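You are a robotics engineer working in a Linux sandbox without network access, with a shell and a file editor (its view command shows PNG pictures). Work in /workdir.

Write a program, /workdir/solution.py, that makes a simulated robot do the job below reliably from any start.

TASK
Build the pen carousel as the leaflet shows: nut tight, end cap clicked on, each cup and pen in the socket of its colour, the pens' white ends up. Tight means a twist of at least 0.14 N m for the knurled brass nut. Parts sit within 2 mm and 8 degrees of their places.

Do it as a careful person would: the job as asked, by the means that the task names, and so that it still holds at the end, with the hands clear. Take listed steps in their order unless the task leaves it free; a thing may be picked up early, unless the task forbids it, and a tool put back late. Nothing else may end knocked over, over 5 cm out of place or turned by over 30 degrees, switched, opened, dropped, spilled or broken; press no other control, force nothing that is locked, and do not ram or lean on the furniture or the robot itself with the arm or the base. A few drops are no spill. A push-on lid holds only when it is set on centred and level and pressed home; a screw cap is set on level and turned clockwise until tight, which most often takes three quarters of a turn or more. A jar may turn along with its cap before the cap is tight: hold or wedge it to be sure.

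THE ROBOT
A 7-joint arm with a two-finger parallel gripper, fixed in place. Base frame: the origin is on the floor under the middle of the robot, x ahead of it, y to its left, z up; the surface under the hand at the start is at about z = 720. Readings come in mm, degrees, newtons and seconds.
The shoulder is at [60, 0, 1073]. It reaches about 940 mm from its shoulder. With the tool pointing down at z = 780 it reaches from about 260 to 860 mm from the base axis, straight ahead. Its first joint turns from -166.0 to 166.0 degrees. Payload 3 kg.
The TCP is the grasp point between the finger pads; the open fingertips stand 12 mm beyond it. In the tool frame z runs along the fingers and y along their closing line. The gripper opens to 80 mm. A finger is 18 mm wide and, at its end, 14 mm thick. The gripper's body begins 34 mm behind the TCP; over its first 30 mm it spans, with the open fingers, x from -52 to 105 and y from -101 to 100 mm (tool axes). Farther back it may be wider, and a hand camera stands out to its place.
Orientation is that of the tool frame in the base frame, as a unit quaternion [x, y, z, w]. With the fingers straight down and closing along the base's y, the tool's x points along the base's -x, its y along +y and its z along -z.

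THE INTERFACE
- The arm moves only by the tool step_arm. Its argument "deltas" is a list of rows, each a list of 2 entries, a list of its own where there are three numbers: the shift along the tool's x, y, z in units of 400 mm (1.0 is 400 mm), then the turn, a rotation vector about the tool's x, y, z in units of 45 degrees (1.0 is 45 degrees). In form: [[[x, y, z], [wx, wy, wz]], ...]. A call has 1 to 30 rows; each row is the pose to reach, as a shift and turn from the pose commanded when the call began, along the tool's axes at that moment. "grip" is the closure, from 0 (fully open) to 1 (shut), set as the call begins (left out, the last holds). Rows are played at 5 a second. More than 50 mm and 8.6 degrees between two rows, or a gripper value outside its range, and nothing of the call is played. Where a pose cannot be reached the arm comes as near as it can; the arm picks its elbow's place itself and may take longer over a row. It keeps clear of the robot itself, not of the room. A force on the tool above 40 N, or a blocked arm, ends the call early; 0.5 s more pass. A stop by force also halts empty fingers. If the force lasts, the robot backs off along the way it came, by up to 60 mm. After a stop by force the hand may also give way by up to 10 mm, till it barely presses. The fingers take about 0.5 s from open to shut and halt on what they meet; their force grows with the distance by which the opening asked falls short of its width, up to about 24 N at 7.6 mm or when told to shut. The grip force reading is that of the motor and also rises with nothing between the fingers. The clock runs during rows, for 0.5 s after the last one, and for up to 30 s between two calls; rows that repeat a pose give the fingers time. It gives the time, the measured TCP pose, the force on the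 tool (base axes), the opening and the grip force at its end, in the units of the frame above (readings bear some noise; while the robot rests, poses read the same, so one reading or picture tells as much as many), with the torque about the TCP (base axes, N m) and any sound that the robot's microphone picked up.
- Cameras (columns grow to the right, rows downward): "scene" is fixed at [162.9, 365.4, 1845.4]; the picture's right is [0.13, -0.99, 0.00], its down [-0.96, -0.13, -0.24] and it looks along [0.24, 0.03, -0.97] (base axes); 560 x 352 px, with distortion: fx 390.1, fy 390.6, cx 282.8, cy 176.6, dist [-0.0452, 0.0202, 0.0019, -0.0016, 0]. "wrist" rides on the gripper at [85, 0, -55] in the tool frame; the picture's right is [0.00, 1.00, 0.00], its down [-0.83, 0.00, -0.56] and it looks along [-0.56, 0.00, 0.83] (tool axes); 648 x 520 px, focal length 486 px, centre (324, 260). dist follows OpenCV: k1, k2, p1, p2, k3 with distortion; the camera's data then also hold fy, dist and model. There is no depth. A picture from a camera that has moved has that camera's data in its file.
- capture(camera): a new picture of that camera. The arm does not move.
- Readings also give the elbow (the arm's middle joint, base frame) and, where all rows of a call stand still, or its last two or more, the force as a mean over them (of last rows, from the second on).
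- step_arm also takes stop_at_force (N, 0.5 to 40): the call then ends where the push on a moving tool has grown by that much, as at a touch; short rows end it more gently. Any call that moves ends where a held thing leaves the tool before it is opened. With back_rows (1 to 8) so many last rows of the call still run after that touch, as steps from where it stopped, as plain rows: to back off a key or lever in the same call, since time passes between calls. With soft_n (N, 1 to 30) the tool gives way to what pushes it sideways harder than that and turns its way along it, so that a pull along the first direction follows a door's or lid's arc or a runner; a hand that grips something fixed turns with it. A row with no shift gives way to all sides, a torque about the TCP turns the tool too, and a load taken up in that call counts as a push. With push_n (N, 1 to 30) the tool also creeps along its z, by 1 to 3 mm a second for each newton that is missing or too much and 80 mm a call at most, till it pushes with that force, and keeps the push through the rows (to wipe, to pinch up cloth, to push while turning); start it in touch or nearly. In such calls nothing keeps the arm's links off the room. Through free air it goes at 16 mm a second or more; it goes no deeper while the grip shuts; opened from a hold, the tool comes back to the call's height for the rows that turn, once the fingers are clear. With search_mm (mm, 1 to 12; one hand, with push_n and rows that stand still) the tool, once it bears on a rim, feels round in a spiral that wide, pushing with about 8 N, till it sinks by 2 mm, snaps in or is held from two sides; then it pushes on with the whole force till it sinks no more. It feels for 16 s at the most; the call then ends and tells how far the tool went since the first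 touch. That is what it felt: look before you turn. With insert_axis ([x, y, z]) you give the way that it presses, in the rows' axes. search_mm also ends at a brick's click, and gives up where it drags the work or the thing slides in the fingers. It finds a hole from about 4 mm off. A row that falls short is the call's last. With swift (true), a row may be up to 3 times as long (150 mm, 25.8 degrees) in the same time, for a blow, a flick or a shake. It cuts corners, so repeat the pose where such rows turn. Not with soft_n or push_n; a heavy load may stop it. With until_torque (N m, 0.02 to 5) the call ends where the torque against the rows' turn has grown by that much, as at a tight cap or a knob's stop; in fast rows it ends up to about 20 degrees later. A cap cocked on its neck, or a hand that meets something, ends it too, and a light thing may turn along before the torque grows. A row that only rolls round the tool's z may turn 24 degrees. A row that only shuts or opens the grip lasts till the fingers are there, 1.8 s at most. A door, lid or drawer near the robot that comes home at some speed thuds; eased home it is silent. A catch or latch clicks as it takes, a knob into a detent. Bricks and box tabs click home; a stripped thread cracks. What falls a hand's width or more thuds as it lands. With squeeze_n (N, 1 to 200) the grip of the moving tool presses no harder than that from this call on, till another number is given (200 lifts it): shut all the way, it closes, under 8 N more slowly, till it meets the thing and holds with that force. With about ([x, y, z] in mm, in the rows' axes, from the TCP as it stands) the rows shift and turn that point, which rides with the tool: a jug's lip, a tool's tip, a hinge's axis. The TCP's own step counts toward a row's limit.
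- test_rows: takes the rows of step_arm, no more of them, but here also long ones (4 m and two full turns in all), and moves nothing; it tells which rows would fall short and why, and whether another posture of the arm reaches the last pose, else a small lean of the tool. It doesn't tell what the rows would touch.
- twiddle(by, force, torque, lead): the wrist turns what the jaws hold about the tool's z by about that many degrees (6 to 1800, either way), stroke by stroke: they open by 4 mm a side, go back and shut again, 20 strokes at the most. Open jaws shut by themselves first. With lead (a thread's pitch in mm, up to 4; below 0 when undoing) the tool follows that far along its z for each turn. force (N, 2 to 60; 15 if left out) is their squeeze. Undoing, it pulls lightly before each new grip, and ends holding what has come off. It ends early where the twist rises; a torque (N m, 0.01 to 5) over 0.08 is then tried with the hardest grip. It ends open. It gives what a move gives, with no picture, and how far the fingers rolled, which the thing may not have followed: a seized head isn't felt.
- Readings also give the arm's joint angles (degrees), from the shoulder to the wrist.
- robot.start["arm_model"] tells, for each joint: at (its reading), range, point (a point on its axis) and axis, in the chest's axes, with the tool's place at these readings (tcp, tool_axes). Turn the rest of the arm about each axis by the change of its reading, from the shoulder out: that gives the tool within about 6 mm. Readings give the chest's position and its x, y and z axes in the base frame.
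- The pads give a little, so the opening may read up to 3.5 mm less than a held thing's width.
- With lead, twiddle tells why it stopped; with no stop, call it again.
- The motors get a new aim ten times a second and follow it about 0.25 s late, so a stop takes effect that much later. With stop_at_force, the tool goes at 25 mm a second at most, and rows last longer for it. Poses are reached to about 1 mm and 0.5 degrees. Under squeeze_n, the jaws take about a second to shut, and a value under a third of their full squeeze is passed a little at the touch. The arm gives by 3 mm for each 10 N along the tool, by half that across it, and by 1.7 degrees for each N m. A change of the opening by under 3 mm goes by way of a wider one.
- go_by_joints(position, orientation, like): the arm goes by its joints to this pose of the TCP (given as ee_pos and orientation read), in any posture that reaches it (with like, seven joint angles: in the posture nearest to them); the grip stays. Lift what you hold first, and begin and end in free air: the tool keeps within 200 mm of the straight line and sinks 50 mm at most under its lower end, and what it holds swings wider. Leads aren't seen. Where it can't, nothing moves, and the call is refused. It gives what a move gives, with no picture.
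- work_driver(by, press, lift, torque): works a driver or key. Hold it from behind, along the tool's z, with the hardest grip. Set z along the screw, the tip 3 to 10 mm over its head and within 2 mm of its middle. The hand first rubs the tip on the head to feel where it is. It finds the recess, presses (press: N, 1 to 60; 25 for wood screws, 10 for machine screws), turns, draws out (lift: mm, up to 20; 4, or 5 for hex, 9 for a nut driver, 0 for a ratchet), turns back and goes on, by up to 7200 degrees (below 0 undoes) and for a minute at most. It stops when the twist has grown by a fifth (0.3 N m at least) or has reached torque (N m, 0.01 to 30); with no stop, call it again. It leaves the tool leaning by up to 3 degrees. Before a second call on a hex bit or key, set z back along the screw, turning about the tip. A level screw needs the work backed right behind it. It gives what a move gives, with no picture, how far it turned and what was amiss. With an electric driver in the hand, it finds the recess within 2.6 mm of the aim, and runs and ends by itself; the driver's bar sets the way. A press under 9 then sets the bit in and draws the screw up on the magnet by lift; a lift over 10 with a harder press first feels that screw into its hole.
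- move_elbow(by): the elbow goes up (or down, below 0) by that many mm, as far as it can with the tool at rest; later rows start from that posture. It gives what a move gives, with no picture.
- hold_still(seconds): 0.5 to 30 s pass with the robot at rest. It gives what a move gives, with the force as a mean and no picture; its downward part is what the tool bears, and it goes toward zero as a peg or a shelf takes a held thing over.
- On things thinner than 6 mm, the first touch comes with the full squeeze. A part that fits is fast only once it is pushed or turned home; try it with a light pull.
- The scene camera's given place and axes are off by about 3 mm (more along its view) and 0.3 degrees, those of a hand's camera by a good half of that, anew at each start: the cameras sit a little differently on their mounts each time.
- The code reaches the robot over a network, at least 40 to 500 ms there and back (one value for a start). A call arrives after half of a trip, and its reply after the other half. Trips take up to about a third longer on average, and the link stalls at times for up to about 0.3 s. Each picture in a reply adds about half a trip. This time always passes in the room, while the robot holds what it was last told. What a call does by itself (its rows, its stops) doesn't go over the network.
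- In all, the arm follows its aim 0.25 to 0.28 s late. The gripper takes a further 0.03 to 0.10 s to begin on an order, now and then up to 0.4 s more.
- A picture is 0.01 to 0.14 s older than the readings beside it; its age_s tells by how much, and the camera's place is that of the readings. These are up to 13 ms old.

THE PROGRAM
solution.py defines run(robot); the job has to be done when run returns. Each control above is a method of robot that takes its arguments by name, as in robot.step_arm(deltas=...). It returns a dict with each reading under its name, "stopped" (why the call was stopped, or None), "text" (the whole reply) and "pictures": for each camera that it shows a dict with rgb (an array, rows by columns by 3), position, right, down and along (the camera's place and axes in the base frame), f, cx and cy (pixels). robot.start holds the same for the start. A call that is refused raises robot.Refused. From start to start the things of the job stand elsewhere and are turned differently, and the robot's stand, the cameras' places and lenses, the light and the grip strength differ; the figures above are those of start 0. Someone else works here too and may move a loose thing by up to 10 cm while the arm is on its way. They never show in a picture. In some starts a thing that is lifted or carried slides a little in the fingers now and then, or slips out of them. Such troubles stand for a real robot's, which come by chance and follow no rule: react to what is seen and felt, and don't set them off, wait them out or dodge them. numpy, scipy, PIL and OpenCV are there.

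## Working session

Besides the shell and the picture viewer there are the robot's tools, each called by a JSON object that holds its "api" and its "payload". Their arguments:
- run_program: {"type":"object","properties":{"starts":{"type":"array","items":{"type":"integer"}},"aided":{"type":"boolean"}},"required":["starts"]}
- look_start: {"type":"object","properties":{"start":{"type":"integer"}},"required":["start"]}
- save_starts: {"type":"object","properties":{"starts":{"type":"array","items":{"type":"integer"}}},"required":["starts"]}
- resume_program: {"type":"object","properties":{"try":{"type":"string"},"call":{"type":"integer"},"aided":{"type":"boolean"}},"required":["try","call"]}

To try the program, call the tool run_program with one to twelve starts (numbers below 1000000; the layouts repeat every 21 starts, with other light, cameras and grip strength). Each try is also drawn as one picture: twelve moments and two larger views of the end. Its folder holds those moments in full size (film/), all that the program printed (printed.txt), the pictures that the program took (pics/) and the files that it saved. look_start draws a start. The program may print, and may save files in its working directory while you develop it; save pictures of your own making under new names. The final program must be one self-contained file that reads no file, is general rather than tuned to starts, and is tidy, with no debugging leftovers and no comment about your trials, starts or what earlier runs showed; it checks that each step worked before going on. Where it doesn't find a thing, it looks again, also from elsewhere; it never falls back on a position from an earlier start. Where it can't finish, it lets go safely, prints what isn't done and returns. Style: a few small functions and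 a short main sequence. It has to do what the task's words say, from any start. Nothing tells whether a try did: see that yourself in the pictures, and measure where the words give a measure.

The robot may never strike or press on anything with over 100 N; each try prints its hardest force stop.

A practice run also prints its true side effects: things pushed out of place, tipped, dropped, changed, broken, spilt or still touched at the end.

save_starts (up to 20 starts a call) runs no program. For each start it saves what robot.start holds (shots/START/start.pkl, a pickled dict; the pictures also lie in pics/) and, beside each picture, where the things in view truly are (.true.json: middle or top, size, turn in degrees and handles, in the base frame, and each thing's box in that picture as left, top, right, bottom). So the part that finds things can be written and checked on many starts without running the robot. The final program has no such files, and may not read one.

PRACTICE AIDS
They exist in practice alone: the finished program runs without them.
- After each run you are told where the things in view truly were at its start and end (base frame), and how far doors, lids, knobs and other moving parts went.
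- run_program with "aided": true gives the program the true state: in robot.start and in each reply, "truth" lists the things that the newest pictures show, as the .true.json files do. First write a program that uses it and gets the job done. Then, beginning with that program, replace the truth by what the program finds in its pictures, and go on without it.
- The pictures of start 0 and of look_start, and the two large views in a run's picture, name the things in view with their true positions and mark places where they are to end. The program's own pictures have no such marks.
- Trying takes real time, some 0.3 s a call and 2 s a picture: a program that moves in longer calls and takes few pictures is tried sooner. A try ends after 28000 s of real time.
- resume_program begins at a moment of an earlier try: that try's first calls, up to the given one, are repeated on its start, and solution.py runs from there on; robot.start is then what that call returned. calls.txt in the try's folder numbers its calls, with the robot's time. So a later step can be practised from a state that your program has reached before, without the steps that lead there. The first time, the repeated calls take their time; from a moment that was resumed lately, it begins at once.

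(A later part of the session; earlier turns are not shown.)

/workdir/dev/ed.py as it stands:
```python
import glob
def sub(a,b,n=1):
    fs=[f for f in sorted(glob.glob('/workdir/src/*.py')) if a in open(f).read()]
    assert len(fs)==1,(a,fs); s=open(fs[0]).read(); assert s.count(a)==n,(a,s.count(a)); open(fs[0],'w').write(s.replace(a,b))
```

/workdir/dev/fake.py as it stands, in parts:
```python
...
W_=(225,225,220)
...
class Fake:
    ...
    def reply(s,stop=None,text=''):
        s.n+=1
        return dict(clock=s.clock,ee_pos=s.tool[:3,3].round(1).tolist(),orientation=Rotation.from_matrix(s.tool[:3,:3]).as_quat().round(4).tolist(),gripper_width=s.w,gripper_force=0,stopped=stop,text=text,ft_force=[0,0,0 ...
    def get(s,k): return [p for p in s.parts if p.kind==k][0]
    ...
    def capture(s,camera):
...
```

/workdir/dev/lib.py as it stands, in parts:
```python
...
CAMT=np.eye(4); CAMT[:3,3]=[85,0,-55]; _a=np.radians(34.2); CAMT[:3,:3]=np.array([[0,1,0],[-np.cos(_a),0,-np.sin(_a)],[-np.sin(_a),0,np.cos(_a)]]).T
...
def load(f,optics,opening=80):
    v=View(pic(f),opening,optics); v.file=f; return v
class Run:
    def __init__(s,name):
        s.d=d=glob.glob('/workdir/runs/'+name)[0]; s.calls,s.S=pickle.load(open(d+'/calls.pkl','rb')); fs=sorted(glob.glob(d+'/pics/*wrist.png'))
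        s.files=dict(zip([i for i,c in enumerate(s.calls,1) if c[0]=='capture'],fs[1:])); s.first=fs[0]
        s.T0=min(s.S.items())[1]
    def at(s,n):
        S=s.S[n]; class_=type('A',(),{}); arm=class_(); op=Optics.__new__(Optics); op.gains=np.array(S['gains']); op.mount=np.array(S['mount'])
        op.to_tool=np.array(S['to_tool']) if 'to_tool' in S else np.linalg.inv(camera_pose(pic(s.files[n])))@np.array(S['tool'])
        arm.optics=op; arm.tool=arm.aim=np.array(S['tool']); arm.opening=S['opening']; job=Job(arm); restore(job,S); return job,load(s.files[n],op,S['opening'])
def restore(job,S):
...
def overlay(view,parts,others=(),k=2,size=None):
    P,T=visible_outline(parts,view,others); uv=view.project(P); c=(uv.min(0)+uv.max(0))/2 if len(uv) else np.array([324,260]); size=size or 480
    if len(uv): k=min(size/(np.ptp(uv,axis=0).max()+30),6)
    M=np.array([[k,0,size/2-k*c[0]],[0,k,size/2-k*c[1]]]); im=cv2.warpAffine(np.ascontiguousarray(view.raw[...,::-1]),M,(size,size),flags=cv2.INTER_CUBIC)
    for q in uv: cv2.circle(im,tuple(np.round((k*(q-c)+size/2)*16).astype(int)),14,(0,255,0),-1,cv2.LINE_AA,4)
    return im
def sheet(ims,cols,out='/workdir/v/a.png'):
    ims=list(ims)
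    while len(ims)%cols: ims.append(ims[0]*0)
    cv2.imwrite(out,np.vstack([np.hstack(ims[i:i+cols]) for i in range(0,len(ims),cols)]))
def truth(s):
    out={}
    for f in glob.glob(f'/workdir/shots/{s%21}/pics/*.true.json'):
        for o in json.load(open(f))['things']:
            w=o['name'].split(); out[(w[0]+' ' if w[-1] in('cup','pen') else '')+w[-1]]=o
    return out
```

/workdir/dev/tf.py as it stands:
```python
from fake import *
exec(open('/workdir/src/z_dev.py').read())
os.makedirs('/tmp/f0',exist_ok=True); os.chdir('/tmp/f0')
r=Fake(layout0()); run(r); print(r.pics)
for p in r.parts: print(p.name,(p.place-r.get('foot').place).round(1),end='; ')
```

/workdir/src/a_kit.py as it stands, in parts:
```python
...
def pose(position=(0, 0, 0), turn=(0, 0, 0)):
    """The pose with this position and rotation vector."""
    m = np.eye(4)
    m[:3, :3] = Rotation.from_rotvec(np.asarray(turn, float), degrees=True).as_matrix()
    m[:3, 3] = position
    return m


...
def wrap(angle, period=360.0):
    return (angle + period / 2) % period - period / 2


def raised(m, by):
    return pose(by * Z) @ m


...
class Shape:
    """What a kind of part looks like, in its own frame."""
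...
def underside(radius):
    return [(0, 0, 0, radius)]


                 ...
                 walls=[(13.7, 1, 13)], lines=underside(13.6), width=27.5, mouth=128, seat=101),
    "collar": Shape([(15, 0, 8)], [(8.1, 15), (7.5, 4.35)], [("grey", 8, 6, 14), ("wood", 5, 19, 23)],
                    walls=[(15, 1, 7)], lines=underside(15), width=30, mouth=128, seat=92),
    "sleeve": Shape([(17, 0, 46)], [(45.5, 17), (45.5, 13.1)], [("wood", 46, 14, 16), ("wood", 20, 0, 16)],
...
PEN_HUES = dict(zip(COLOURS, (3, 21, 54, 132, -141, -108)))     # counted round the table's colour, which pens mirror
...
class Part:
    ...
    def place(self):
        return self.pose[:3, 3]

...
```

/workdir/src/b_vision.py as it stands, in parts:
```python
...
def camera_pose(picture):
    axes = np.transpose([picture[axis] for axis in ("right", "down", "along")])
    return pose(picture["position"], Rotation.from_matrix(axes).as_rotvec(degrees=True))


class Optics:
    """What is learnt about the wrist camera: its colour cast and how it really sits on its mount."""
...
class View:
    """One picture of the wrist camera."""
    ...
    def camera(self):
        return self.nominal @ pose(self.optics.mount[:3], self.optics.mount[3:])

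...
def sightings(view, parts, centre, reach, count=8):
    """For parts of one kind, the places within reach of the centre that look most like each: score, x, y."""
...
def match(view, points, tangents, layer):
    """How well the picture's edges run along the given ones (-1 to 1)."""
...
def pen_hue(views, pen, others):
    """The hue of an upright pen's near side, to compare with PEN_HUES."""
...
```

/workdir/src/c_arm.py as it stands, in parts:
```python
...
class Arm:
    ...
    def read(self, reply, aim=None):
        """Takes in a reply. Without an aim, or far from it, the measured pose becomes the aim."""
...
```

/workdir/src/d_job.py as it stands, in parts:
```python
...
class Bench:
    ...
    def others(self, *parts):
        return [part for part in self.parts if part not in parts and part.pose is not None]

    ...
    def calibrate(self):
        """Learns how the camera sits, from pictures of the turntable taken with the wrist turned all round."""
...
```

```bash
cd /workdir/dev; export OMP_NUM_THREADS=1; cat > t8.py <<'E'
from lib import *
C=CAMT.copy(); C[2,3]=-54.5
for name in ('014_start0','014_start3','014_start4','014_start9'):
    r=Run(name); D=[]; E=[]; N=sorted(r.files)
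    for n in N:
        c=json.load(open(r.files[n][:-4]+'.json')); t=camera_pose(c)@np.linalg.inv(C); D.append(np.array(r.S[n]['tool'])[:3,3]-t[:3,3]); E.append((np.linalg.inv(np.array(r.S[n]['tool']))@camera_pose(c))[:3,3])
    k=[i for i,n in enumerate(N) if np.any(r.S[n]['mount'])][0]
    D=np.array(D); print(name,len(D),D.mean(0).round(2),D.std(0).round(2),np.mean(E[k:k+4],0).round(2)); print(D[k:k+14].round(1).T)
E
python3 t8.py
```

```text
014_start0 166 [-0.7  -0.32  0.09] [0.18 0.23 0.22] [ 85.15   0.12 -54.46]
[[-0.7 -0.8 -0.8 -0.8 -0.8 -0.9 -0.5 -0.6 -0.6 -0.9 -0.9 -0.6 -0.5 -0.8]
 [-0.6 -0.2 -0.5 -0.6 -0.2 -0.3 -0.2 -0.3 -0.4 -0.3 -0.4 -0.7 -0.2 -0.5]
 [-0.1  0.1  0.2 -0.1  0.1 -0.2  0.2  0.2  0.   0.3  0.5  0.2  0.3 -0.3]]
014_start3 105 [-0.23  0.63  0.  ] [0.21 0.21 0.18] [ 84.9    0.03 -54.52]
[[-0.5  0.1 -0.1 -0.  -0.2 -0.1 -0.2 -0.4 -0.3 -0.3 -0.4 -0.1 -0.3 -0.6]
 [ 0.6  0.7  0.8  0.9  0.5  0.6  0.7  0.2  0.8  0.7  1.   0.9  0.8  0.8]
 [-0.1  0.1 -0.2 -0.1 -0.1 -0.1  0.1 -0.2 -0.  -0.1  0.2 -0.2 -0.  -0.2]]
014_start4 82 [ 0.42 -0.55 -0.05] [0.26 0.26 0.21] [ 85.01  -0.03 -54.46]
[[ 0.7  0.7  0.5  0.6  0.5  0.4  0.5  0.6  0.2  0.6  0.5  0.5  0.6  0.6]
 [-0.5 -0.5 -0.7 -0.6 -0.1 -0.2 -0.5 -0.3 -0.3 -0.4 -0.4 -0.6 -0.2 -0.1]
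 [ 0.2 -0.  -0.4  0.3 -0.1 -0.3  0.1  0.2  0.4 -0.1 -0.  -0.   0.1 -0.1]]
014_start9 54 [0.29 0.62 0.08] [0.23 0.22 0.26] [ 85.04  -0.13 -54.36]
[[ 0.4  0.1  0.4  0.4  0.2  0.9  0.3  0.2  0.1  0.4  0.3  0.4  0.6  0.3]
 [ 0.6  0.6  1.   0.4  0.8  0.8  0.8  1.   0.7  0.6  0.9  0.5  0.7  0.8]
 [ 0.3  0.1  0.3 -0.2  0.1  0.7 -0.  -0.  -0.2 -0.2 -0.3 -0.   0.9  0.2]]
```

```bash
cd /workdir/dev; export OMP_NUM_THREADS=1; python3 - <<'E'
from ed import sub
sub('''    def __init__(self, picture, tool):
        self.to_tool = np.linalg.inv(camera_pose(picture)) @ tool
        self.gains''','''    def __init__(self, to_tool):
        self.to_tool = to_tool
        self.gains''')
sub('''        self.tool, self.opening, self.optics = self.nominal @ optics.to_tool, opening, optics
        self.tints, self.sighted = {}, {}
''','''        self.opening, self.optics = opening, optics
        self.tints, self.sighted = {}, {}

    @property
    def tool(self):
        return self.nominal @ self.optics.to_tool
''')
sub('''        self.robot = robot
        self.read(robot.start)
        self.optics = Optics(robot.start["pictures"]["wrist"], self.tool)
''','''        self.robot = robot
        self.bias, self.pairs = np.zeros(3), []
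        self.read(robot.start)
        self.optics = Optics(np.linalg.inv(camera_pose(robot.start["pictures"]["wrist"])) @ self.tool)
''')
sub('''pose(reply["ee_pos"], Rotation''','''pose(reply["ee_pos"] - self.bias, Rotation''')
sub('''(reply["ee_pos"] - aim[:3, 3]))''','''(reply["ee_pos"] - self.bias - aim[:3, 3]))''')
sub('''        return View(self.robot.capture(camera="wrist")["pictures"]["wrist"], self.opening, self.optics)''','''        view = View(self.robot.capture(camera="wrist")["pictures"]["wrist"], self.opening, self.optics)
        self.pairs.append((view.nominal, self.position + self.bias))
        return view

    def learn_bias(self):
        """Tells the constant error of the position readings from the camera's offset, by the pictures so far."""
        terms = np.vstack([np.c_[camera[:3, :3], np.eye(3)] for camera, _ in self.pairs] + [0.3 * np.eye(3, 6, 3)])
        gaps = np.concatenate([reading - camera[:3, 3] for camera, reading in self.pairs] + [np.zeros(3)])
        self.optics.to_tool[:3, 3], bias = np.linalg.lstsq(terms, gaps, rcond=None)[0].reshape(2, 3)
        self.tool, self.aim = (pose(self.bias - bias) @ tool for tool in (self.tool, self.aim))
        self.bias = bias''')
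sub('''        self.calibrate()
''','''        self.calibrate()
        self.arm.learn_bias()
''')
sub("mount=job.arm.optics.mount.tolist(),","mount=job.arm.optics.mount.tolist(), bias=job.arm.bias.tolist(),")
sub("if f.__name__ == 'calibrate': more = str(a[0].arm.optics.mount.round(2))","if f.__name__ == 'survey': more = f\"{a[0].arm.optics.mount.round(2)} bias {a[0].arm.bias.round(2)} cam {np.linalg.inv(a[0].arm.optics.to_tool)[:3, 3].round(2)}\"")
E
python3 - <<'E'
from lib import *
t=truth(3); print({k:o.get('size') for k,o in t.items() if 'pen' not in k or k=='red pen'})
E
grep -n "elbow" fake.py | head; sed -n 1,200p fake.py
```

```text
{'foot': [140.0, 140.0, 128.0], 'bearing': [44.0, 44.0, 10.0], 'turntable': [197.0, 197.0, 68.0], 'sleeve': [34.0, 34.0, 46.0], 'ring': [88.0, 87.0, 16.0], 'collar': [30.0, 30.0, 9.0], 'red cup': [44.0, 44.0, 42.0], 'red pen': [12.0, 12.0, 135.0], 'orange cup': [44.0, 44.0, 42.0], 'yellow cup': [44.0, 44.0, 42.0], 'green cup': [44.0, 44.0, 42.0], 'blue cup': [44.0, 44.0, 42.0]}
from lib import *
import time
RGB=dict(red=(170,25,25),orange=(210,90,15),yellow=(200,160,15),green=(25,110,40),blue=(25,60,150),purple=(80,35,130))
W_=(225,225,220)
def tubes(p):
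    k=p.kind; c=RGB.get(p.colour)
    if k=='foot': return [(0,0,70,0,0,8,(60,60,62)),(0,0,4,0,8,128,(30,30,30))]
    if k=='bearing': return [(0,0,22,18,0,10,(170,170,170)),(0,0,18,9,0,9.8,(40,40,40)),(0,0,9,4.5,0,10,(170,170,170))]
    if k=='turntable':
        L=[(0,0,98.3,4.4,0,5,W_),(0,0,11.5,4.4,5,68,W_)]
        for i,n in enumerate(COLOURS):
            h=heading(60*i); c=RGB[n]; L+=[(70*h[0],70*h[1],25.4,23.3,5,13.5,c),(70*h[0],70*h[1],23.3,0,5,6,tuple(.8*np.array(c))),(33*h[0],33*h[1],8.3,6.2,5,13.5,c)]
        return L
    if k=='ring': return [(0,0,44,12,0,6,W_),(0,0,17,12,6,16,W_)]+[(*(33*heading(60*i))[:2],6.6,0,5,6.05,(70,50,40)) for i in range(6)]
    if k=='cup': return [(0,0,22,20,0,42,c),(0,0,20,0,0,2,c)]
    if k=='nut': return [(0,0,14,4.5,0,14,(210,170,50))]
    if k=='collar': return [(0,0,15,4.5,0,9,(130,130,132))]
    if k=='sleeve': return [(0,0,17,13.1,0,46,(200,160,115))]
    if k=='cap': return [(0,0,9,0,0,16,(35,35,37))]
    if k=='pen': return [(0,0,6,0,0,125,c),(0,0,5.5,0,125,134,W_)]
class Fake:
    class Refused(Exception): pass
    def __init__(s,layout,seed=0):
        s.rng=np.random.default_rng(seed); s.parts=[]; s.clock=0; s.n=0; s.pics=0
        for n,m in layout['parts'].items():
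            w=n.split(); s.parts.append(Part(w[-1],w[0] if len(w)>1 else '',np.array(m)))
        s.leaf=np.array(layout['leaflet']); s.block=np.array(layout['block']); s.bs=layout['bs']
        s.cmd=tool_pose((300,300,1054),0); s.tool=s.cmd; s.w=80; s.held=None; s.mount=pose((.5,2,-1),(.1,-.1,.1)); s.start=s.reply(); s.start['pictures']=s.capture('wrist')['pictures']; s.hook=None
    def reply(s,stop=None,text=''):
        s.n+=1
        return dict(clock=s.clock,ee_pos=s.tool[:3,3].round(1).tolist(),orientation=Rotation.from_matrix(s.tool[:3,:3]).as_quat().round(4).tolist(),gripper_width=s.w,gripper_force=0,stopped=stop,text=text,ft_force=[0,0,0],ft_torque=[0,0,0],**{'joint angles':[0]*7,'mean force':[0,0,0]})
    def get(s,k): return [p for p in s.parts if p.kind==k][0]
    def test_rows(s,deltas): return {'would fall short':None,'text':'','stopped':None}
    def hold_still(s,seconds): s.clock+=seconds; return s.reply()
    def twiddle(s,by,force,torque,lead):
        n=s.get('nut'); d=min(n.place[2]-821,min(by,900)/120); n.pose=raised(n.pose,-d); s.tool=s.cmd=raised(s.cmd,-d/3*lead); s.clock+=55; s.held=None; s.w=36
        return s.reply(text='rose to the torque' if n.place[2]<821.01 else '')
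    def floor(s,p):
        f=s.get('foot'); d=np.linalg.norm((p.place-f.place)[:2])
        if d<80: return 839 if p.kind=='nut' else TABLE+p.shape.seat
        return p.rest
    def step_arm(s,deltas,grip=None,stop_at_force=None,push_n=None,**kw):
        assert 1<=len(deltas)<=30; prev=np.eye(4); stop=None; text=''
        if grip is not None:
            w=80*(1-grip)
            if s.held and w>s.w+1:
                p=s.held; s.held=None; p.pose=pose((*p.place[:2],s.floor(p)),angle_of(p.pose[:,0])*Z)
            if not s.held:
                for p in s.parts:
                    q=apply(np.linalg.inv(p.pose),s.tool[:3,3])
                    if p.kind!='foot' and w<p.shape.width<=s.w+1 and np.hypot(*q[:2])<7 and p.shape.ledge<q[2]-11<p.shape.height-2:
                        s.held=p; s.inn=np.linalg.inv(s.tool)@p.pose; s.inn[1,3]=0; s.w=p.shape.width-.8; break
                else: s.w=w
        base=s.cmd
        for sh,tu in deltas:
            m=pose(np.array(sh)*400,np.array(tu)*45); d=np.linalg.inv(prev)@m; prev=m
            if np.linalg.norm(m[:3,3]-(m@np.linalg.inv(d))[:3,3])>50 or Rotation.from_matrix(d[:3,:3]).magnitude()>np.radians(8.6): raise s.Refused('long row')
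            s.cmd=base@m; s.clock+=.2
            if stretch(s.cmd)>719: print('FAKE stretched')
            if s.held:
                s.held.pose=s.cmd@s.inn; under=s.floor(s.held)-s.held.place[2]
                if under>.3 and stop_at_force: s.cmd=raised(s.cmd,under); stop="on the row's line"; break
        if push_n: text='click'
        s.clock+=.7; s.tool=pose(s.rng.normal(0,.2,3))@s.cmd
        if s.held: s.held.pose=s.tool@s.inn
        if s.hook: s.hook(s)
        return s.reply(stop,text)
    def capture(s,camera):
        s.pics+=1; N=s.tool@CAMT; C=N@s.mount; H,W=520,648; f=485.8
        u,v=np.meshgrid(np.arange(W,dtype=np.float32),np.arange(H,dtype=np.float32)); D=np.dstack([(u-324)/f,(v-260)/f,u*0+1])@C[:3,:3].T.astype(np.float32); o=C[:3,3]
        T=(TABLE-o[2])/np.minimum(D[...,2],-1e-3); P=o+T[...,None]*D; img=(np.array([130,101,77.])*(1+.04*np.sin(P[...,:1]/4))).astype(np.float32); Ci=np.linalg.inv(C); L=np.array([.3,.2,.93])
        def roi(m,lo,hi):
            q=apply(Ci@m,box_points((lo,hi)))
            if q[:,2].max()<5: return
            uv=f*q[:,:2]/np.maximum(q[:,2:],5)+[324,260]; a=np.clip(uv.min(0),0,[W,H]).astype(int); b=np.clip(uv.max(0)+2,0,[W,H]).astype(int)
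            if (b>a).all(): sl=np.s_[a[1]:b[1],a[0]:b[0]]; return sl,apply(np.linalg.inv(m),o),D[sl]@m[:3,:3]
        def put(sl,t,ok,n,m,c):
            ok=ok&(t>0)&(t<T[sl]); T[sl][ok]=t[ok]; n=np.broadcast_to(n,t.shape+(3,))[ok]@m[:3,:3].T; img[sl][ok]=np.array(c)*(.55+.45*(n@L))[:,None]
        def box(m,lo,hi,c):
            r=roi(m,lo,hi)
            if r: sl,e,d=r; a=(np.array(lo)-e)/d; b=(np.array(hi)-e)/d; t0=np.minimum(a,b); t=t0.max(2); put(sl,t,t<np.maximum(a,b).min(2),-np.sign(d)*(t0==t[...,None]),m,c)
        with np.errstate(all='ignore'):
          for p in s.parts:
            for x,y,ro,ri,z0,z1,c in tubes(p):
                m=p.pose@pose((x,y,0)); r=roi(m,(-ro,-ro,z0),(ro,ro,z1))
                if not r: continue
                sl,e,d=r
                for z,sg in((z0,-1),(z1,1)):
                    t=(z-e[2])/d[...,2]; rr=np.hypot(e[0]+t*d[...,0],e[1]+t*d[...,1]); put(sl,t,(rr<ro)&(rr>=ri),sg*Z,m,c)
                A=(d[...,:2]**2).sum(2); B=d[...,:2]@e[:2]
                for R,sg in((ro,-1),(ri,1)):
                    if R: t=(-B+sg*np.sqrt(B*B-A*(e[:2]@e[:2]-R*R)))/A; q=e+t[...,None]*d; put(sl,t,(q[...,2]>z0)&(q[...,2]<z1),-sg*q*(1,1,0)/R,m,c)
          for lo,hi in finger_boxes(s.w): box(s.tool,lo,hi,(50,50,50))
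          box(s.block,(-s.bs[0],-s.bs[1],0),(*s.bs,36),(215,175,120)); box(s.leaf@pose(turn=28*Y),(0,-210,0),(2,210,297),(290,290,290))
        img=cv2.GaussianBlur(img,(0,0),.6)+s.rng.normal(0,1.5,img.shape)
        return dict(stopped=None,text='',pictures={'wrist':dict(rgb=np.clip(img,0,255).astype(np.uint8),position=N[:3,3].tolist(),right=N[:3,0].tolist(),down=N[:3,1].tolist(),along=N[:3,2].tolist(),f=f,cx=324,cy=260)})
def layout0():
    t=truth(0); P={n:pose((*o['centre'][:2],728 if 'pen' in n else 720),(o['yaw']+90)*Z) for n,o in t.items()}
    for n,xy in {'nut':(525.7,426.2),'cap':(455.3,447.6),'purple cup':(49,694),'purple pen':(631,452)}.items(): P[n]=pose((*xy,728 if 'pen' in n else 720))
    c,sz,a=cv2.minAreaRect(np.array([m[:2,3] for n,m in P.items() if 'pen' in n],np.float32))
    return dict(parts=P,leaflet=pose((601,655,720),55*Z),block=pose((*c,720),a*Z),bs=np.array(sz)/2+24)
```

```bash
cd /workdir/dev; export OMP_NUM_THREADS=1; python3 - <<'E'
from lib import *
for s in range(20):
    t=truth(s); x={k:(o.get('size'),o['centre'][2]) for k,o in t.items() if k in('nut','cap')}
    if x: print(s,x)
from ed import sub
sub('''Shape([(15, 0, 8)], [(8.1, 15), (7.5, 4.35)], [("grey", 8, 6, 14), ("wood", 5, 19, 23)],
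                    walls=[(15, 1, 7)], lines=underside(15)''','''Shape([(15, 0, 9)], [(8.5, 15), (8.2, 4.35)], [("grey", 9, 6, 14), ("wood", 5, 19, 23)],
                    walls=[(15, 1, 8)], lines=[(0, 0, 0.4, 15)]''')
s=open('fake.py').read()
s=s.replace("(0,0,98.3,4.4,0,5,W_),(0,0,11.5,4.4,5,68,W_)","(0,0,97.7,4.4,0,6,W_),(0,0,11.5,4.4,6,68,W_)").replace("25.4,23.3,5,13.5,c","25.4,23.3,6,13.8,c").replace("23.3,0,5,6,","23.3,0,6,6.3,").replace("8.3,6.2,5,13.5,c","9.5,6.6,6,11.8,c")
s=s.replace("return [(0,0,9,0,0,16,(35,35,37))]","return [(0,0,9,0,0,14,(25,25,27)),(0,0,8.1,0,14,15.3,(55,55,57))]").replace("gripper_width=s.w,","gripper_width=s.w,elbow=[60,0,1390],").replace("ee_pos=s.tool[:3,3].round(1).tolist()","ee_pos=(s.tool[:3,3]+(.6,-.4,0)).round(1).tolist()")
s=s.replace("d=min(n.place[2]-821,min(by,900)/120); n.pose=raised(n.pose,-d); s.tool=s.cmd=raised(s.cmd,-d/3*lead)","d=min(n.place[2]-821,by/360*1.25); n.pose=raised(n.pose,-d); s.tool=s.cmd=raised(s.cmd,-d)").replace("839 if","829 if")
open('fake.py','w').write(s)
s=open('lib.py').read()
s=s.replace("arm.optics=op; arm.tool","arm.optics=op; arm.bias=np.array(S.get('bias',[0,0,0.])); arm.tool")
open('lib.py','w').write(s)
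E
time python3 tf.py; grep survey /tmp/f0/log.txt
```

```text
calls 488 clock 731.9000000000262 cpu 219
112
foot [0. 0. 0.]; bearing [ 0.1  0.3 14. ]; turntable [ 0.2  0.2 24. ]; sleeve [ 0.2  0.6 30. ]; ring [ 0.5  0.4 76. ]; collar [ 1.4  0.9 92. ]; red cup [42.4 55.7 30. ]; red pen [21.  26.9 30. ]; orange cup [-26.7  65.1  30. ]; orange pen [-12.3  30.2  30. ]; yellow cup [-69.7   9.6  30. ]; yellow pen [-32.    4.4  30. ]; green cup [-42.2 -55.2  30. ]; green pen [-20.1 -26.3  30. ]; blue cup [ 27.1 -64.4  30. ]; blue pen [ 12.3 -30.4  30. ]; nut [  1.    0.2 101. ]; cap [  0.2   0.2 116. ]; purple cup [69.3 -8.7 30. ]; purple pen [33.4 -3.5 30. ];    0 > survey  t=0
  37 < survey  = None [ 0.5   1.99 -1.01  0.1  -0.1   0.1 ] bias [ 0.59 -0.39  0.05] cam [ 85.01  -0.01 -55.04] 
real	3m37.007s
user	3m29.968s
sys	0m9.544s
```

```bash
cd /workdir; cat src/[a-y]_*.py src/z_dev.py > solution.py; python3 -c "import solution"
```

```text
(no output)
```

{"api": "run_program", "payload": {"starts": [1,3,6,9]}}

```text
start 1: the program ran to its end; ended at 1231 s after 706 calls; force stops 0; side effects: none; picture: runs/016_start1/film.png
truly, at the start (base frame, mm): carousel foot middle [439.0, 506.0, 784.0], turned -43.0 degrees; sealed bearing middle [385.0, 382.0, 725.0], turned -50.0 degrees; carousel turntable middle [244.0, 611.0, 754.0], turned -30.0 degrees; wooden sleeve middle [435.0, 187.0, 743.0], turned -31.0 degrees; pen ring middle [546.0, 415.0, 728.0], turned 138.0 degrees; nylon collar middle [676.0, 255.0, 724.0], turned -42.0 degrees; red clip cup middle [499.0, 253.0, 741.0], turned -106.0 degrees; red felt pen middle [621.0, 297.0, 795.0], turned -47.0 degrees; orange clip cup middle [146.0, 454.0, 741.0], turned 153.0 degrees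; orange felt pen middle [552.0, 297.0, 795.0], turned -47.0 degrees; yellow clip cup middle [189.0, 815.0, 741.0], turned -131.0 degrees; yellow felt pen middle [585.0, 262.0, 795.0], turned -47.0 degrees; green clip cup middle [523.0, 169.0, 741.0], turned 147.0 degrees; green felt pen middle [657.0, 331.0, 795.0], turned -47.0 degrees; blue clip cup middle [291.0, 352.0, 741.0], turned -68.0 degrees; blue felt pen middle [588.0, 331.0, 795.0], turned -47.0 degrees
truly, at the end (base frame, mm): carousel turntable middle [440.0, 506.0, 778.0], turned -53.0 degrees; pen ring middle [440.0, 506.0, 804.0], turned 127.0 degrees; nylon collar middle [440.0, 505.0, 816.0], turned -11.0 degrees; red clip cup middle [383.0, 464.0, 771.0], turned -115.0 degrees; red felt pen middle [413.0, 486.0, 817.0], turned -55.0 degrees; orange clip cup middle [448.0, 437.0, 771.0], turned -178.0 degrees; orange felt pen middle [444.0, 473.0, 817.0], turned 4.0 degrees; yellow clip cup middle [504.0, 478.0, 771.0], turned -42.0 degrees; yellow felt pen middle [469.0, 493.0, 817.0], turned -77.0 degrees; green clip cup middle [399.0, 275.0, 741.0], turned 162.0 degrees; green felt pen middle [466.0, 525.0, 817.0], turned -55.0 degrees; blue clip cup middle [432.0, 575.0, 771.0], turned -76.0 degrees; blue felt pen middle [588.0, 331.0, 795.0], turned -46.0 degrees; purple clip cup middle [375.0, 533.0, 771.0], turned -2.0 degrees; purple felt pen middle [410.0, 518.0, 817.0], turned 20.0 degrees; knurled brass nut middle [439.0, 505.0, 829.0], turned -44.0 degrees
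green cup: can't see it in the fingers
green cup: can't see it in the fingers
blue pen: can't get hold of the blue pen
blue pen: can't get hold of the blue pen
calls 706 clock 1231.3 cpu 230

start 3: the program ran to its end; ended at 1353 s after 796 calls; force stops 0; side effects: none; picture: runs/016_start3/film.png
truly, at the start (base frame, mm): carousel foot middle [478.0, 512.0, 784.0], turned -139.0 degrees; sealed bearing middle [424.0, 238.0, 725.0], turned -106.0 degrees; carousel turntable middle [286.0, 655.0, 754.0], turned 146.0 degrees; wooden sleeve middle [587.0, 457.0, 743.0], turned 145.0 degrees; pen ring middle [360.0, 360.0, 728.0], turned -72.0 degrees; nylon collar middle [493.0, 191.0, 724.0], turned 125.0 degrees; red clip cup middle [563.0, 129.0, 741.0], turned -143.0 degrees; red felt pen middle [546.0, 301.0, 795.0], turned -53.0 degrees; orange clip cup middle [147.0, 759.0, 741.0], turned 114.0 degrees; orange felt pen middle [477.0, 309.0, 795.0], turned -53.0 degrees; yellow clip cup middle [27.0, 666.0, 741.0], turned 35.0 degrees; yellow felt pen middle [506.0, 271.0, 795.0], turned -53.0 degrees; green clip cup middle [714.0, 315.0, 741.0], turned -49.0 degrees; green felt pen middle [585.0, 332.0, 795.0], turned -53.0 degrees; blue clip cup middle [162.0, 456.0, 741.0], turned -62.0 degrees; blue felt pen middle [517.0, 339.0, 795.0], turned -53.0 degrees
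truly, at the end (base frame, mm): carousel turntable middle [478.0, 512.0, 778.0], turned 130.0 degrees; pen ring middle [478.0, 512.0, 804.0], turned -50.0 degrees; nylon collar middle [478.0, 512.0, 816.0], turned 158.0 degrees; red clip cup middle [531.0, 556.0, 771.0], turned -111.0 degrees; red felt pen middle [503.0, 533.0, 817.0], turned -59.0 degrees; orange clip cup middle [467.0, 581.0, 771.0], turned 139.0 degrees; orange felt pen middle [473.0, 544.0, 817.0], turned 9.0 degrees; yellow clip cup middle [412.0, 536.0, 771.0], turned -68.0 degrees; yellow felt pen middle [448.0, 524.0, 817.0], turned -88.0 degrees; green clip cup middle [424.0, 467.0, 771.0], turned -26.0 degrees; green felt pen middle [452.0, 490.0, 817.0], turned -51.0 degrees; blue clip cup middle [490.0, 443.0, 771.0], turned 144.0 degrees; blue felt pen middle [517.0, 340.0, 795.0], turned -53.0 degrees; purple clip cup middle [544.0, 488.0, 771.0], turned -180.0 degrees; purple felt pen middle [556.0, 370.0, 795.0], turned -53.0 degrees; knurled brass nut middle [478.0, 512.0, 829.0], turned -93.0 degrees
blue pen: can't get hold of the blue pen
blue pen: can't get hold of the blue pen
purple pen: can't get hold of the purple pen
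purple pen: can't get hold of the purple pen
calls 796 clock 1353.2 cpu 272

start 6: the program ran to its end; ended at 1629 s after 857 calls; force stops 1, the hardest at 40 N; side effects: none; picture: runs/016_start6/film.png
truly, at the start (base frame, mm): carousel foot middle [391.0, 366.0, 784.0], turned -44.0 degrees; sealed bearing middle [197.0, 367.0, 725.0], turned -46.0 degrees; carousel turntable middle [291.0, 570.0, 754.0], turned -25.0 degrees; wooden sleeve middle [509.0, 459.0, 743.0], turned 6.0 degrees; pen ring middle [471.0, 126.0, 728.0], turned -113.0 degrees; nylon collar middle [495.0, 317.0, 724.0], turned -70.0 degrees; red clip cup middle [533.0, 10.0, 741.0], turned -128.0 degrees; red felt pen middle [616.0, 248.0, 795.0], turned -27.0 degrees; orange clip cup middle [133.0, 709.0, 741.0], turned 49.0 degrees; orange felt pen middle [551.0, 224.0, 795.0], turned -27.0 degrees; yellow felt pen middle [594.0, 203.0, 795.0], turned -27.0 degrees; green clip cup middle [701.0, 118.0, 741.0], turned -11.0 degrees; green felt pen middle [639.0, 292.0, 795.0], turned -27.0 degrees; blue clip cup middle [308.0, 260.0, 741.0], turned 132.0 degrees; blue felt pen middle [574.0, 269.0, 795.0], turned -27.0 degrees; purple clip cup middle [75.0, 508.0, 741.0], turned -2.0 degrees
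truly, at the end (base frame, mm): carousel turntable middle [392.0, 366.0, 778.0], turned -46.0 degrees; pen ring middle [392.0, 366.0, 804.0], turned -106.0 degrees; nylon collar middle [392.0, 366.0, 816.0], turned 16.0 degrees; red clip cup middle [342.0, 317.0, 771.0], turned -76.0 degrees; red felt pen middle [368.0, 344.0, 817.0], turned -4.0 degrees; orange clip cup middle [409.0, 299.0, 771.0], turned -172.0 degrees; orange felt pen middle [551.0, 224.0, 795.0], turned -27.0 degrees; yellow clip cup middle [459.0, 347.0, 771.0], turned -121.0 degrees; yellow felt pen middle [423.0, 357.0, 817.0], turned -26.0 degrees; green clip cup middle [442.0, 415.0, 771.0], turned 39.0 degrees; green felt pen middle [415.0, 389.0, 817.0], turned 35.0 degrees; blue clip cup middle [177.0, 443.0, 741.0], turned -90.0 degrees; blue felt pen middle [574.0, 269.0, 795.0], turned -27.0 degrees; purple clip cup middle [325.0, 385.0, 771.0], turned 29.0 degrees; purple felt pen middle [361.0, 375.0, 817.0], turned 48.0 degrees; knurled brass nut middle [391.0, 366.0, 829.0], turned 57.0 degrees
orange cup: it slipped out of the fingers
green cup: can't see it in the fingers
blue cup: can't see the carousel
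blue cup: the arm was stopped: stopped in row 5: the force on the tool passed its limit at 40 N (the readings are from after the stop); the commanded pose is now the measured one
orange pen: can't get hold of the orange pen
orange pen: can't get hold of the orange pen
blue pen: can't get hold of the blue pen
blue pen: can't get hold of the blue pen
calls 857 clock 1629.0 cpu 307

start 9: the program ran to its end; ended at 1671 s after 884 calls; force stops 0; side effects: none; picture: runs/016_start9/film.png
truly, at the start (base frame, mm): carousel foot middle [516.0, 258.0, 784.0], turned -109.0 degrees; sealed bearing middle [371.0, 383.0, 725.0], turned 31.0 degrees; carousel turntable middle [561.0, 491.0, 754.0], turned -88.0 degrees; wooden sleeve middle [392.0, 453.0, 743.0], turned -6.0 degrees; pen ring middle [357.0, 167.0, 728.0], turned -168.0 degrees; nylon collar middle [304.0, 20.0, 724.0], turned 19.0 degrees; red clip cup middle [382.0, -33.0, 741.0], turned -52.0 degrees; red felt pen middle [543.0, -46.0, 795.0], turned -92.0 degrees; orange clip cup middle [321.0, 499.0, 741.0], turned -155.0 degrees; orange felt pen middle [495.0, 3.0, 795.0], turned -92.0 degrees; yellow clip cup middle [342.0, 656.0, 741.0], turned -127.0 degrees; yellow felt pen middle [493.0, -45.0, 795.0], turned -92.0 degrees; green clip cup middle [665.0, -115.0, 741.0], turned 174.0 degrees; green felt pen middle [593.0, -48.0, 795.0], turned -92.0 degrees; blue clip cup middle [585.0, 669.0, 741.0], turned -106.0 degrees; blue felt pen middle [545.0, 2.0, 795.0], turned -92.0 degrees
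truly, at the end (base frame, mm): carousel turntable middle [516.0, 258.0, 778.0], turned -98.0 degrees; pen ring middle [516.0, 258.0, 804.0], turned -158.0 degrees; nylon collar middle [516.0, 258.0, 816.0], turned 31.0 degrees; red clip cup middle [446.0, 268.0, 771.0], turned -45.0 degrees; red felt pen middle [483.0, 263.0, 817.0], turned -111.0 degrees; orange clip cup middle [473.0, 204.0, 771.0], turned -141.0 degrees; orange felt pen middle [496.0, 233.0, 817.0], turned -41.0 degrees; yellow clip cup middle [542.0, 194.0, 771.0], turned -75.0 degrees; yellow felt pen middle [493.0, -45.0, 795.0], turned -92.0 degrees; green clip cup middle [585.0, 248.0, 771.0], turned -173.0 degrees; green felt pen middle [549.0, 253.0, 817.0], turned -108.0 degrees; blue clip cup middle [559.0, 313.0, 771.0], turned 104.0 degrees; blue felt pen middle [545.0, 2.0, 795.0], turned -92.0 degrees; purple clip cup middle [490.0, 323.0, 771.0], turned 154.0 degrees; purple felt pen middle [504.0, 288.0, 817.0], turned -39.0 degrees; knurled brass nut middle [516.0, 258.0, 829.0], turned 71.0 degrees
bearing: it slipped out of the fingers
yellow pen: can't get hold of the yellow pen
yellow pen: can't get hold of the yellow pen
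blue pen: can't get hold of the blue pen
blue pen: can't get hold of the blue pen
calls 884 clock 1670.6 cpu 322
```

```bash
cd /workdir; for s in 1 3 6 9; do grep "< survey" runs/016_start$s/log.txt; sed -n '/> press_cap/,/< check cap/p' runs/016_start$s/log.txt | cut -c1-260 | grep -v "withdraw\|PIC\|carousel"; done; sed -n '/> fit  blue pen/,/! pick/p' runs/016_start1/log.txt | grep -v '^ *[0-9]* *\(\. \|test None\|PIC\)' | head -30 | cut -c1-200; grep -oh " j-\?[0-9]* " runs/016_start*/log.txt | tr -d ' j-' | sort -n | tail -1
```

```text
  41 < survey  = None [ 1.78 -0.61  0.06  0.03  0.02 -0.02] bias [-0.3   0.86  0.48] cam [ 85.09  -0.1  -54.74] 
 234  > press_cap  t=542
 235   . step8 {'push_n': 6, 'insert_axis': [0.01, -0.0, 1.0]} [439.5, 504.3, 854.1] F[-1.3, 1.6, 6.3] w17.1 j9 
 236   . step8 {'push_n': 12, 'insert_axis': [0.01, 0.01, 1.0]} [439.5, 504.9, 852.8] F[-4.7, -0.6, 14.2] w17.1 j9 heard: snap
 237   . step8 {'push_n': 18, 'insert_axis': [0.01, 0.01, 1.0]} [439.5, 504.9, 852.8] F[-5.1, 0.5, 16.9] w17.1 j9 
 238   . step8 {'push_n': 24, 'insert_axis': [0.01, 0.0, 1.0]} [439.6, 504.9, 852.7] F[-5.6, -1.3, 24.1] w17.1 j9 
 239   . step8 {'push_n': 30, 'insert_axis': [0.01, 0.0, 1.0]} [439.6, 505.0, 852.6] F[-7.6, -3.7, 30.8] w17.1 j9 
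 239  < press_cap  = None  
 240  . step1 {'grip': 0.65} [439.6, 504.9, 852.5] F[0.2, 0.1, -0.6] w28.2 j9 
 241   . step4  [440.3, 504.2, 896.5] F[-0.3, -0.4, 0.0] w28.2 j10 
 242  < check cap[440.  503.9 836. ]20.8 = False  [0.37]
  44 < survey  = None [-1.35  1.97 -0.16 -0.11  0.07 -0.07] bias [-0.34  0.65  0.18] cam [ 84.99  -0.02 -54.67] 
 235  > press_cap  t=520
 236   . step8 {'push_n': 6, 'insert_axis': [0.0, -0.01, 1.0]} [477.9, 511.6, 854.4] F[0.3, 0.3, 6.9] w17.1 j20 
 237   . step8 {'push_n': 12, 'insert_axis': [0.0, -0.0, 1.0]} [478.1, 511.9, 853.8] F[-1.4, -0.2, 11.3] w17.1 j20 heard: snap
 238   . step8 {'push_n': 18, 'insert_axis': [0.0, -0.01, 1.0]} [478.2, 511.8, 853.7] F[-2.8, -2.3, 16.1] w17.1 j20 
 239   . step8 {'push_n': 24, 'insert_axis': [0.0, -0.01, 1.0]} [478.2, 511.9, 853.5] F[-6.0, -4.8, 24.1] w17.1 j20 
 240   . step8 {'push_n': 30, 'insert_axis': [0.0, -0.0, 1.0]} [478.2, 512.0, 848.5] F[-6.1, -7.4, 30.4] w17.2 j20 
 240  < press_cap  = None  
 241  . step1 {'grip': 0.65} [478.1, 512.0, 848.5] F[0.1, -0.4, 0.1] w28.2 j20 
 242   . step4  [478.7, 510.6, 891.4] F[-0.1, 0.4, 0.6] w28.2 j22 
 243  < check cap[477.7 511.3 836. ]30.4 = False  [0.38]
  42 < survey  = None [ 0.63  0.02 -1.15  0.02  0.12  0.21] bias [0.57 0.64 0.27] cam [ 84.98   0.06 -54.65] 
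 229  > press_cap  t=561
 230   . step8 {'push_n': 6, 'insert_axis': [0.0, -0.01, 1.0]} [390.5, 366.2, 854.3] F[2.8, 1.1, 2.3] w17.0 j-12 
 231   . step8 {'push_n': 12, 'insert_axis': [0.0, -0.01, 1.0]} [391.0, 366.1, 853.0] F[0.2, -4.3, 11.5] w17.0 j-12 heard: snap
 232   . step8 {'push_n': 18, 'insert_axis': [0.01, -0.01, 1.0]} [391.0, 366.2, 852.9] F[-0.8, -5.9, 16.2] w17.0 j-12 
 233   . step8 {'push_n': 24, 'insert_axis': [0.01, -0.01, 1.0]} [391.4, 366.1, 848.6] F[-0.1, -7.9, 24.4] w17.1 j-12 
 234   . step8 {'push_n': 30, 'insert_axis': [0.01, -0.01, 1.0]} [391.3, 366.1, 848.5] F[-1.0, -6.6, 29.7] w17.0 j-12 
 234  < press_cap  = None  
 235  . step1 {'grip': 0.65} [391.0, 366.3, 849.6] F[0.1, 0.2, -0.6] w28.2 j-12 heard: pop
 236   . step4  [390.5, 366.3, 897.4] F[0.1, -0.4, -0.3] w28.2 j-12 
 237  < check cap[391.  365.5 836. ]29.4 = True  [0.47]
 105 < survey  = None [ 0.13 -0.05  0.69  0.01  0.25  0.05] bias [0.28 0.65 0.48] cam [ 85.08  -0.04 -54.95] 
 295  > press_cap  t=665
 296   . step8 {'push_n': 6, 'insert_axis': [0.01, 0.0, 1.0]} [515.0, 257.4, 854.6] F[0.5, 1.2, 5.5] w17.3 j-5 
 297   . step8 {'push_n': 12, 'insert_axis': [0.01, 0.0, 1.0]} [515.2, 257.9, 853.6] F[0.1, 2.2, 11.9] w17.3 j-5 heard: snap
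 298   . step8 {'push_n': 18, 'insert_axis': [0.01, 0.0, 1.0]} [515.4, 257.6, 848.7] F[-2.0, 1.9, 15.8] w17.6 j-5 
 299   . step8 {'push_n': 24, 'insert_axis': [0.01, 0.0, 1.0]} [515.4, 257.6, 848.7] F[-3.7, 0.0, 23.6] w17.6 j-5 
 300   . step8 {'push_n': 30, 'insert_axis': [0.01, 0.0, 1.0]} [515.5, 257.6, 848.6] F[-6.0, -1.1, 31.1] w17.6 j-5 
 300  < press_cap  = None  
 301  . step1 {'grip': 0.65} [515.5, 257.5, 849.7] F[-0.3, -0.5, -0.5] w28.3 j-5 heard: pop
 302   . step4  [513.5, 257.5, 894.4] F[0.7, -0.1, -0.2] w28.3 j-5 
 303  < check cap[515.  257.3 836. ]14.9 = True  [0.42]
 500 > fit  blue pen[588.  330.5 728. ]0.0 t=922
 500  > pick  blue pen[588.  330.5 728. ]0.0 t=922
 501   < first_in_reach  = [588.  330.5 856. ]roll20tilt-0.0 clear 27.0 
 504   < locate blue pen[588.  330.5 728. ]0.0 = False  
 504   > search  blue pen[588.  330.5 728. ]0.0 t=928
 513     < sort_pens  = True  
 513    < identify  = []  
 513   < search blue pen[588.2 330.9 728. ]0.0 = [,,]  
 514   < first_in_reach  = [588.2 330.9 856. ]roll20tilt-0.0 clear 27.0 
 517   < locate blue pen[588.2 330.9 728. ]0.0 = False  
 517   > search  blue pen[588.2 330.9 728. ]0.0 t=948
 526     < sort_pens  = True  
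 526    < identify  = []  
 526   < search blue pen[588.3 330.3 728. ]0.0 = [,,]  
 527   < first_in_reach  = [588.3 330.3 856. ]roll20tilt-0.0 clear 27.0 
 530   < locate blue pen[588.3 330.3 728. ]0.0 = False  
 530   > search  blue pen[588.3 330.3 728. ]0.0 t=967
 539     < sort_pens  = True  
 539    < identify  = []  
 539   < search blue pen[588.2 330.4 728. ]0.0 = [,,]  
 540   < first_in_reach  = [588.2 330.4 856. ]roll20tilt-0.0 clear 27.0 
 543   < locate blue pen[588.2 330.4 728. ]0.0 = False  
 543   > search  blue pen[588.2 330.4 728. ]0.0 t=986
 552     < sort_pens  = True  
 552    < identify  = []  
 552   < search blue pen[588.5 330.  728. ]0.0 = [,,]  
 553   < first_in_reach  = [588.5 330.  856. ]roll21tilt-0.0 clear 27.0 
 556   < locate blue pen[588.5 330.  728. ]0.0 = False  
 556   > search  blue pen[588.5 330.  728. ]0.0 t=1006
 565     < sort_pens  = True  
53
```

View /workdir/runs/016_start9/film.png

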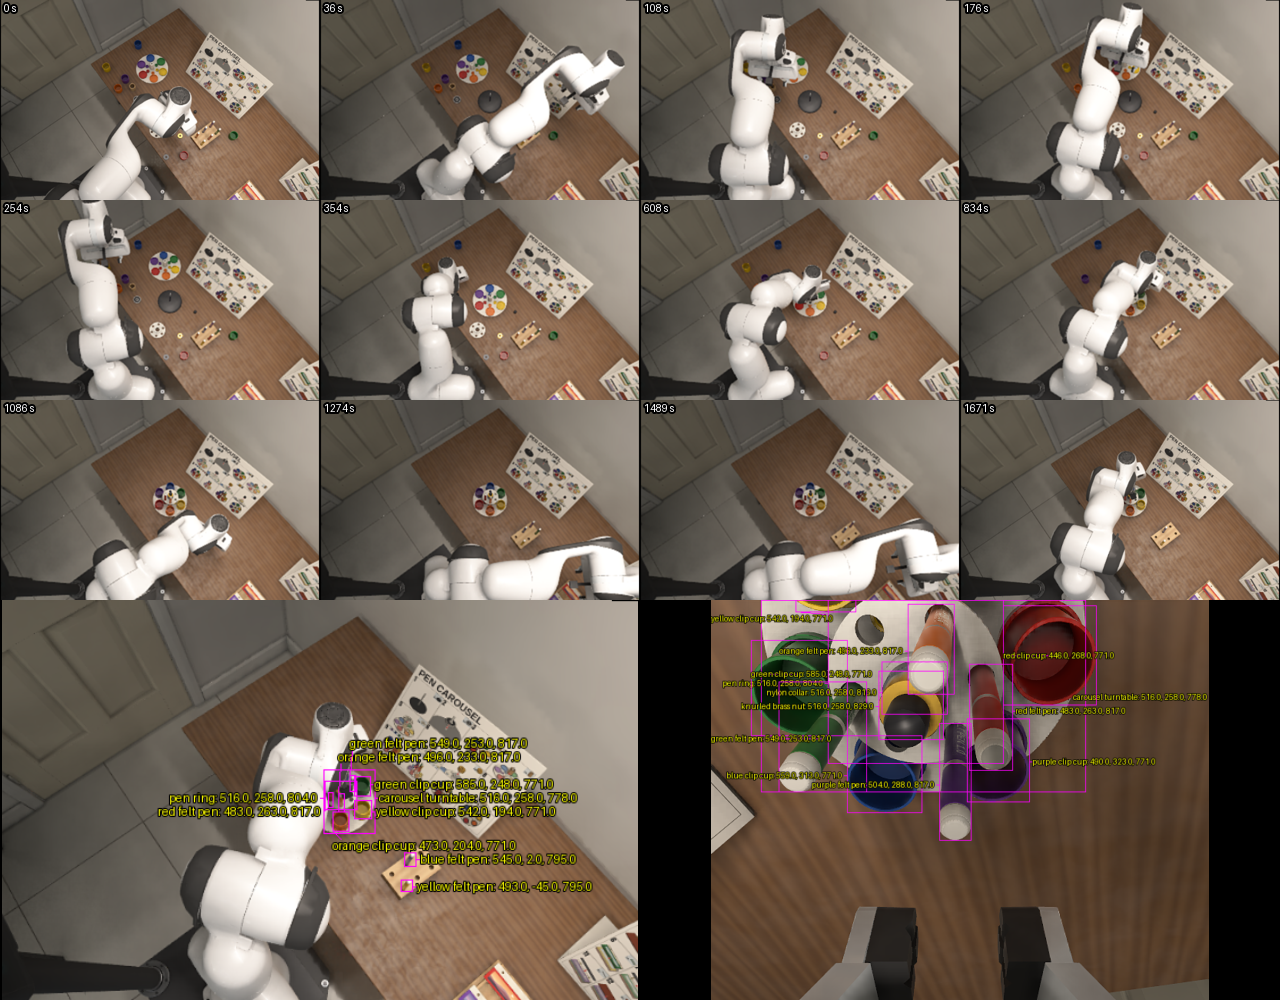

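```bash
cd /workdir/dev; export OMP_NUM_THREADS=1; grep -h -o "heard: .*" ../runs/016_start*/log.txt | sort | uniq -c; cat > t9.py <<'E'
from lib import *
import re
ims=[]
for name in ('016_start1','016_start3','016_start6','016_start9'):
    r=Run(name); seen=set()
    for l in open(r.d+'/log.txt'):
        m=re.match(r' *(\d+) +< locate (\w+ pen)\[.* = (\w+)',l)
        if m and m[2] not in seen:
            seen.add(m[2]); job,v=r.at(int(m[1])); p=[q for q in job.parts if q.name==m[2]][0]; f=sightings(v,[p],p.place,15)[p][0]
            print(name,m[2],m[3],'%.2f'%f[0],(f[1:]-p.place[:2]).round(1),'hue %.0f'%wrap(pen_hue([v],p,job.others(p))-PEN_HUES[p.colour]),l.split(m[3])[-1].strip())
            if m[3]=='False' and len(ims)<5 or len(ims)==0: ims.append(overlay(v,[p],job.others(p),size=400))
    for l in open(r.d+'/log.txt'):
        m=re.match(r' *(\d+) +< measure_held  = False',l)
        if m and len(ims)<10:
            job,v=r.at(int(m[1])); print(name,l.strip()); ims.append(overlay(v,[job.held],size=400))
sheet(ims,4)
E
python3 t9.py
```

```text
      2 heard: pop
      4 heard: snap
      1 heard: thud|stopped in row 18: the held thing left the tool; the commanded pose is now the measured one
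016_start1 red pen True 0.61 [0. 0.] hue -2 [0.81]
016_start1 orange pen True 0.66 [0. 0.] hue 4 [0.71]
016_start1 yellow pen True 0.57 [0. 0.] hue 6 [0.89]
016_start1 green pen True 0.65 [0. 0.] hue 7 [0.7]
016_start1 blue pen False 0.53 [0. 0.] hue -0 
016_start1 purple pen False 0.53 [0. 0.] hue -7 
016_start1 329   < measure_held  = False in_tool [-0.75 -0.34 39.06] axis [0.7 0.4] [0.49, 0.49]
016_start1 350   < measure_held  = False in_tool [ 0.01 -0.04 39.72] axis [0.1 0.1] [0.49, 0.5]
016_start3 red pen True 0.57 [0. 0.] hue -1 [0.78]
016_start3 orange pen True 0.66 [0. 0.] hue 1 [0.73]
016_start3 yellow pen True 0.63 [0. 0.] hue 4 [0.89]
016_start3 green pen True 0.67 [0. 0.] hue 4 [0.72]
016_start3 blue pen False 0.48 [0. 0.] hue 3 
016_start3 purple pen False 0.50 [0. 0.] hue -1 
016_start6 red pen True 0.59 [0. 0.] hue -3 [0.75]
016_start6 orange pen False 0.48 [0. 0.] hue 3 
016_start6 yellow pen True 0.56 [0. 0.] hue 6 [0.79]
016_start6 green pen True 0.56 [0.  1.5] hue 10 [0.7]
016_start6 blue pen False 0.48 [0.  1.5] hue 3 
016_start6 purple pen True 0.57 [0. 0.] hue -12 [0.78]
016_start6 348   < measure_held  = False in_tool [-1.74  0.09 39.21] axis [ 0.7 -0.1] [0.49, 0.49]
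016_start9 red pen False 0.53 [0. 0.] hue -1 
016_start9 orange pen True 0.65 [-1.5  0. ] hue 1 [0.67]
016_start9 yellow pen False 0.24 [-4.5 -1.5] hue 0 
016_start9 green pen True 0.74 [0. 0.] hue 1 [0.7]
016_start9 blue pen False 0.42 [ 0. -0.] hue 1 
016_start9 purple pen True 0.63 [ 0. -0.] hue -2 [0.75]
```

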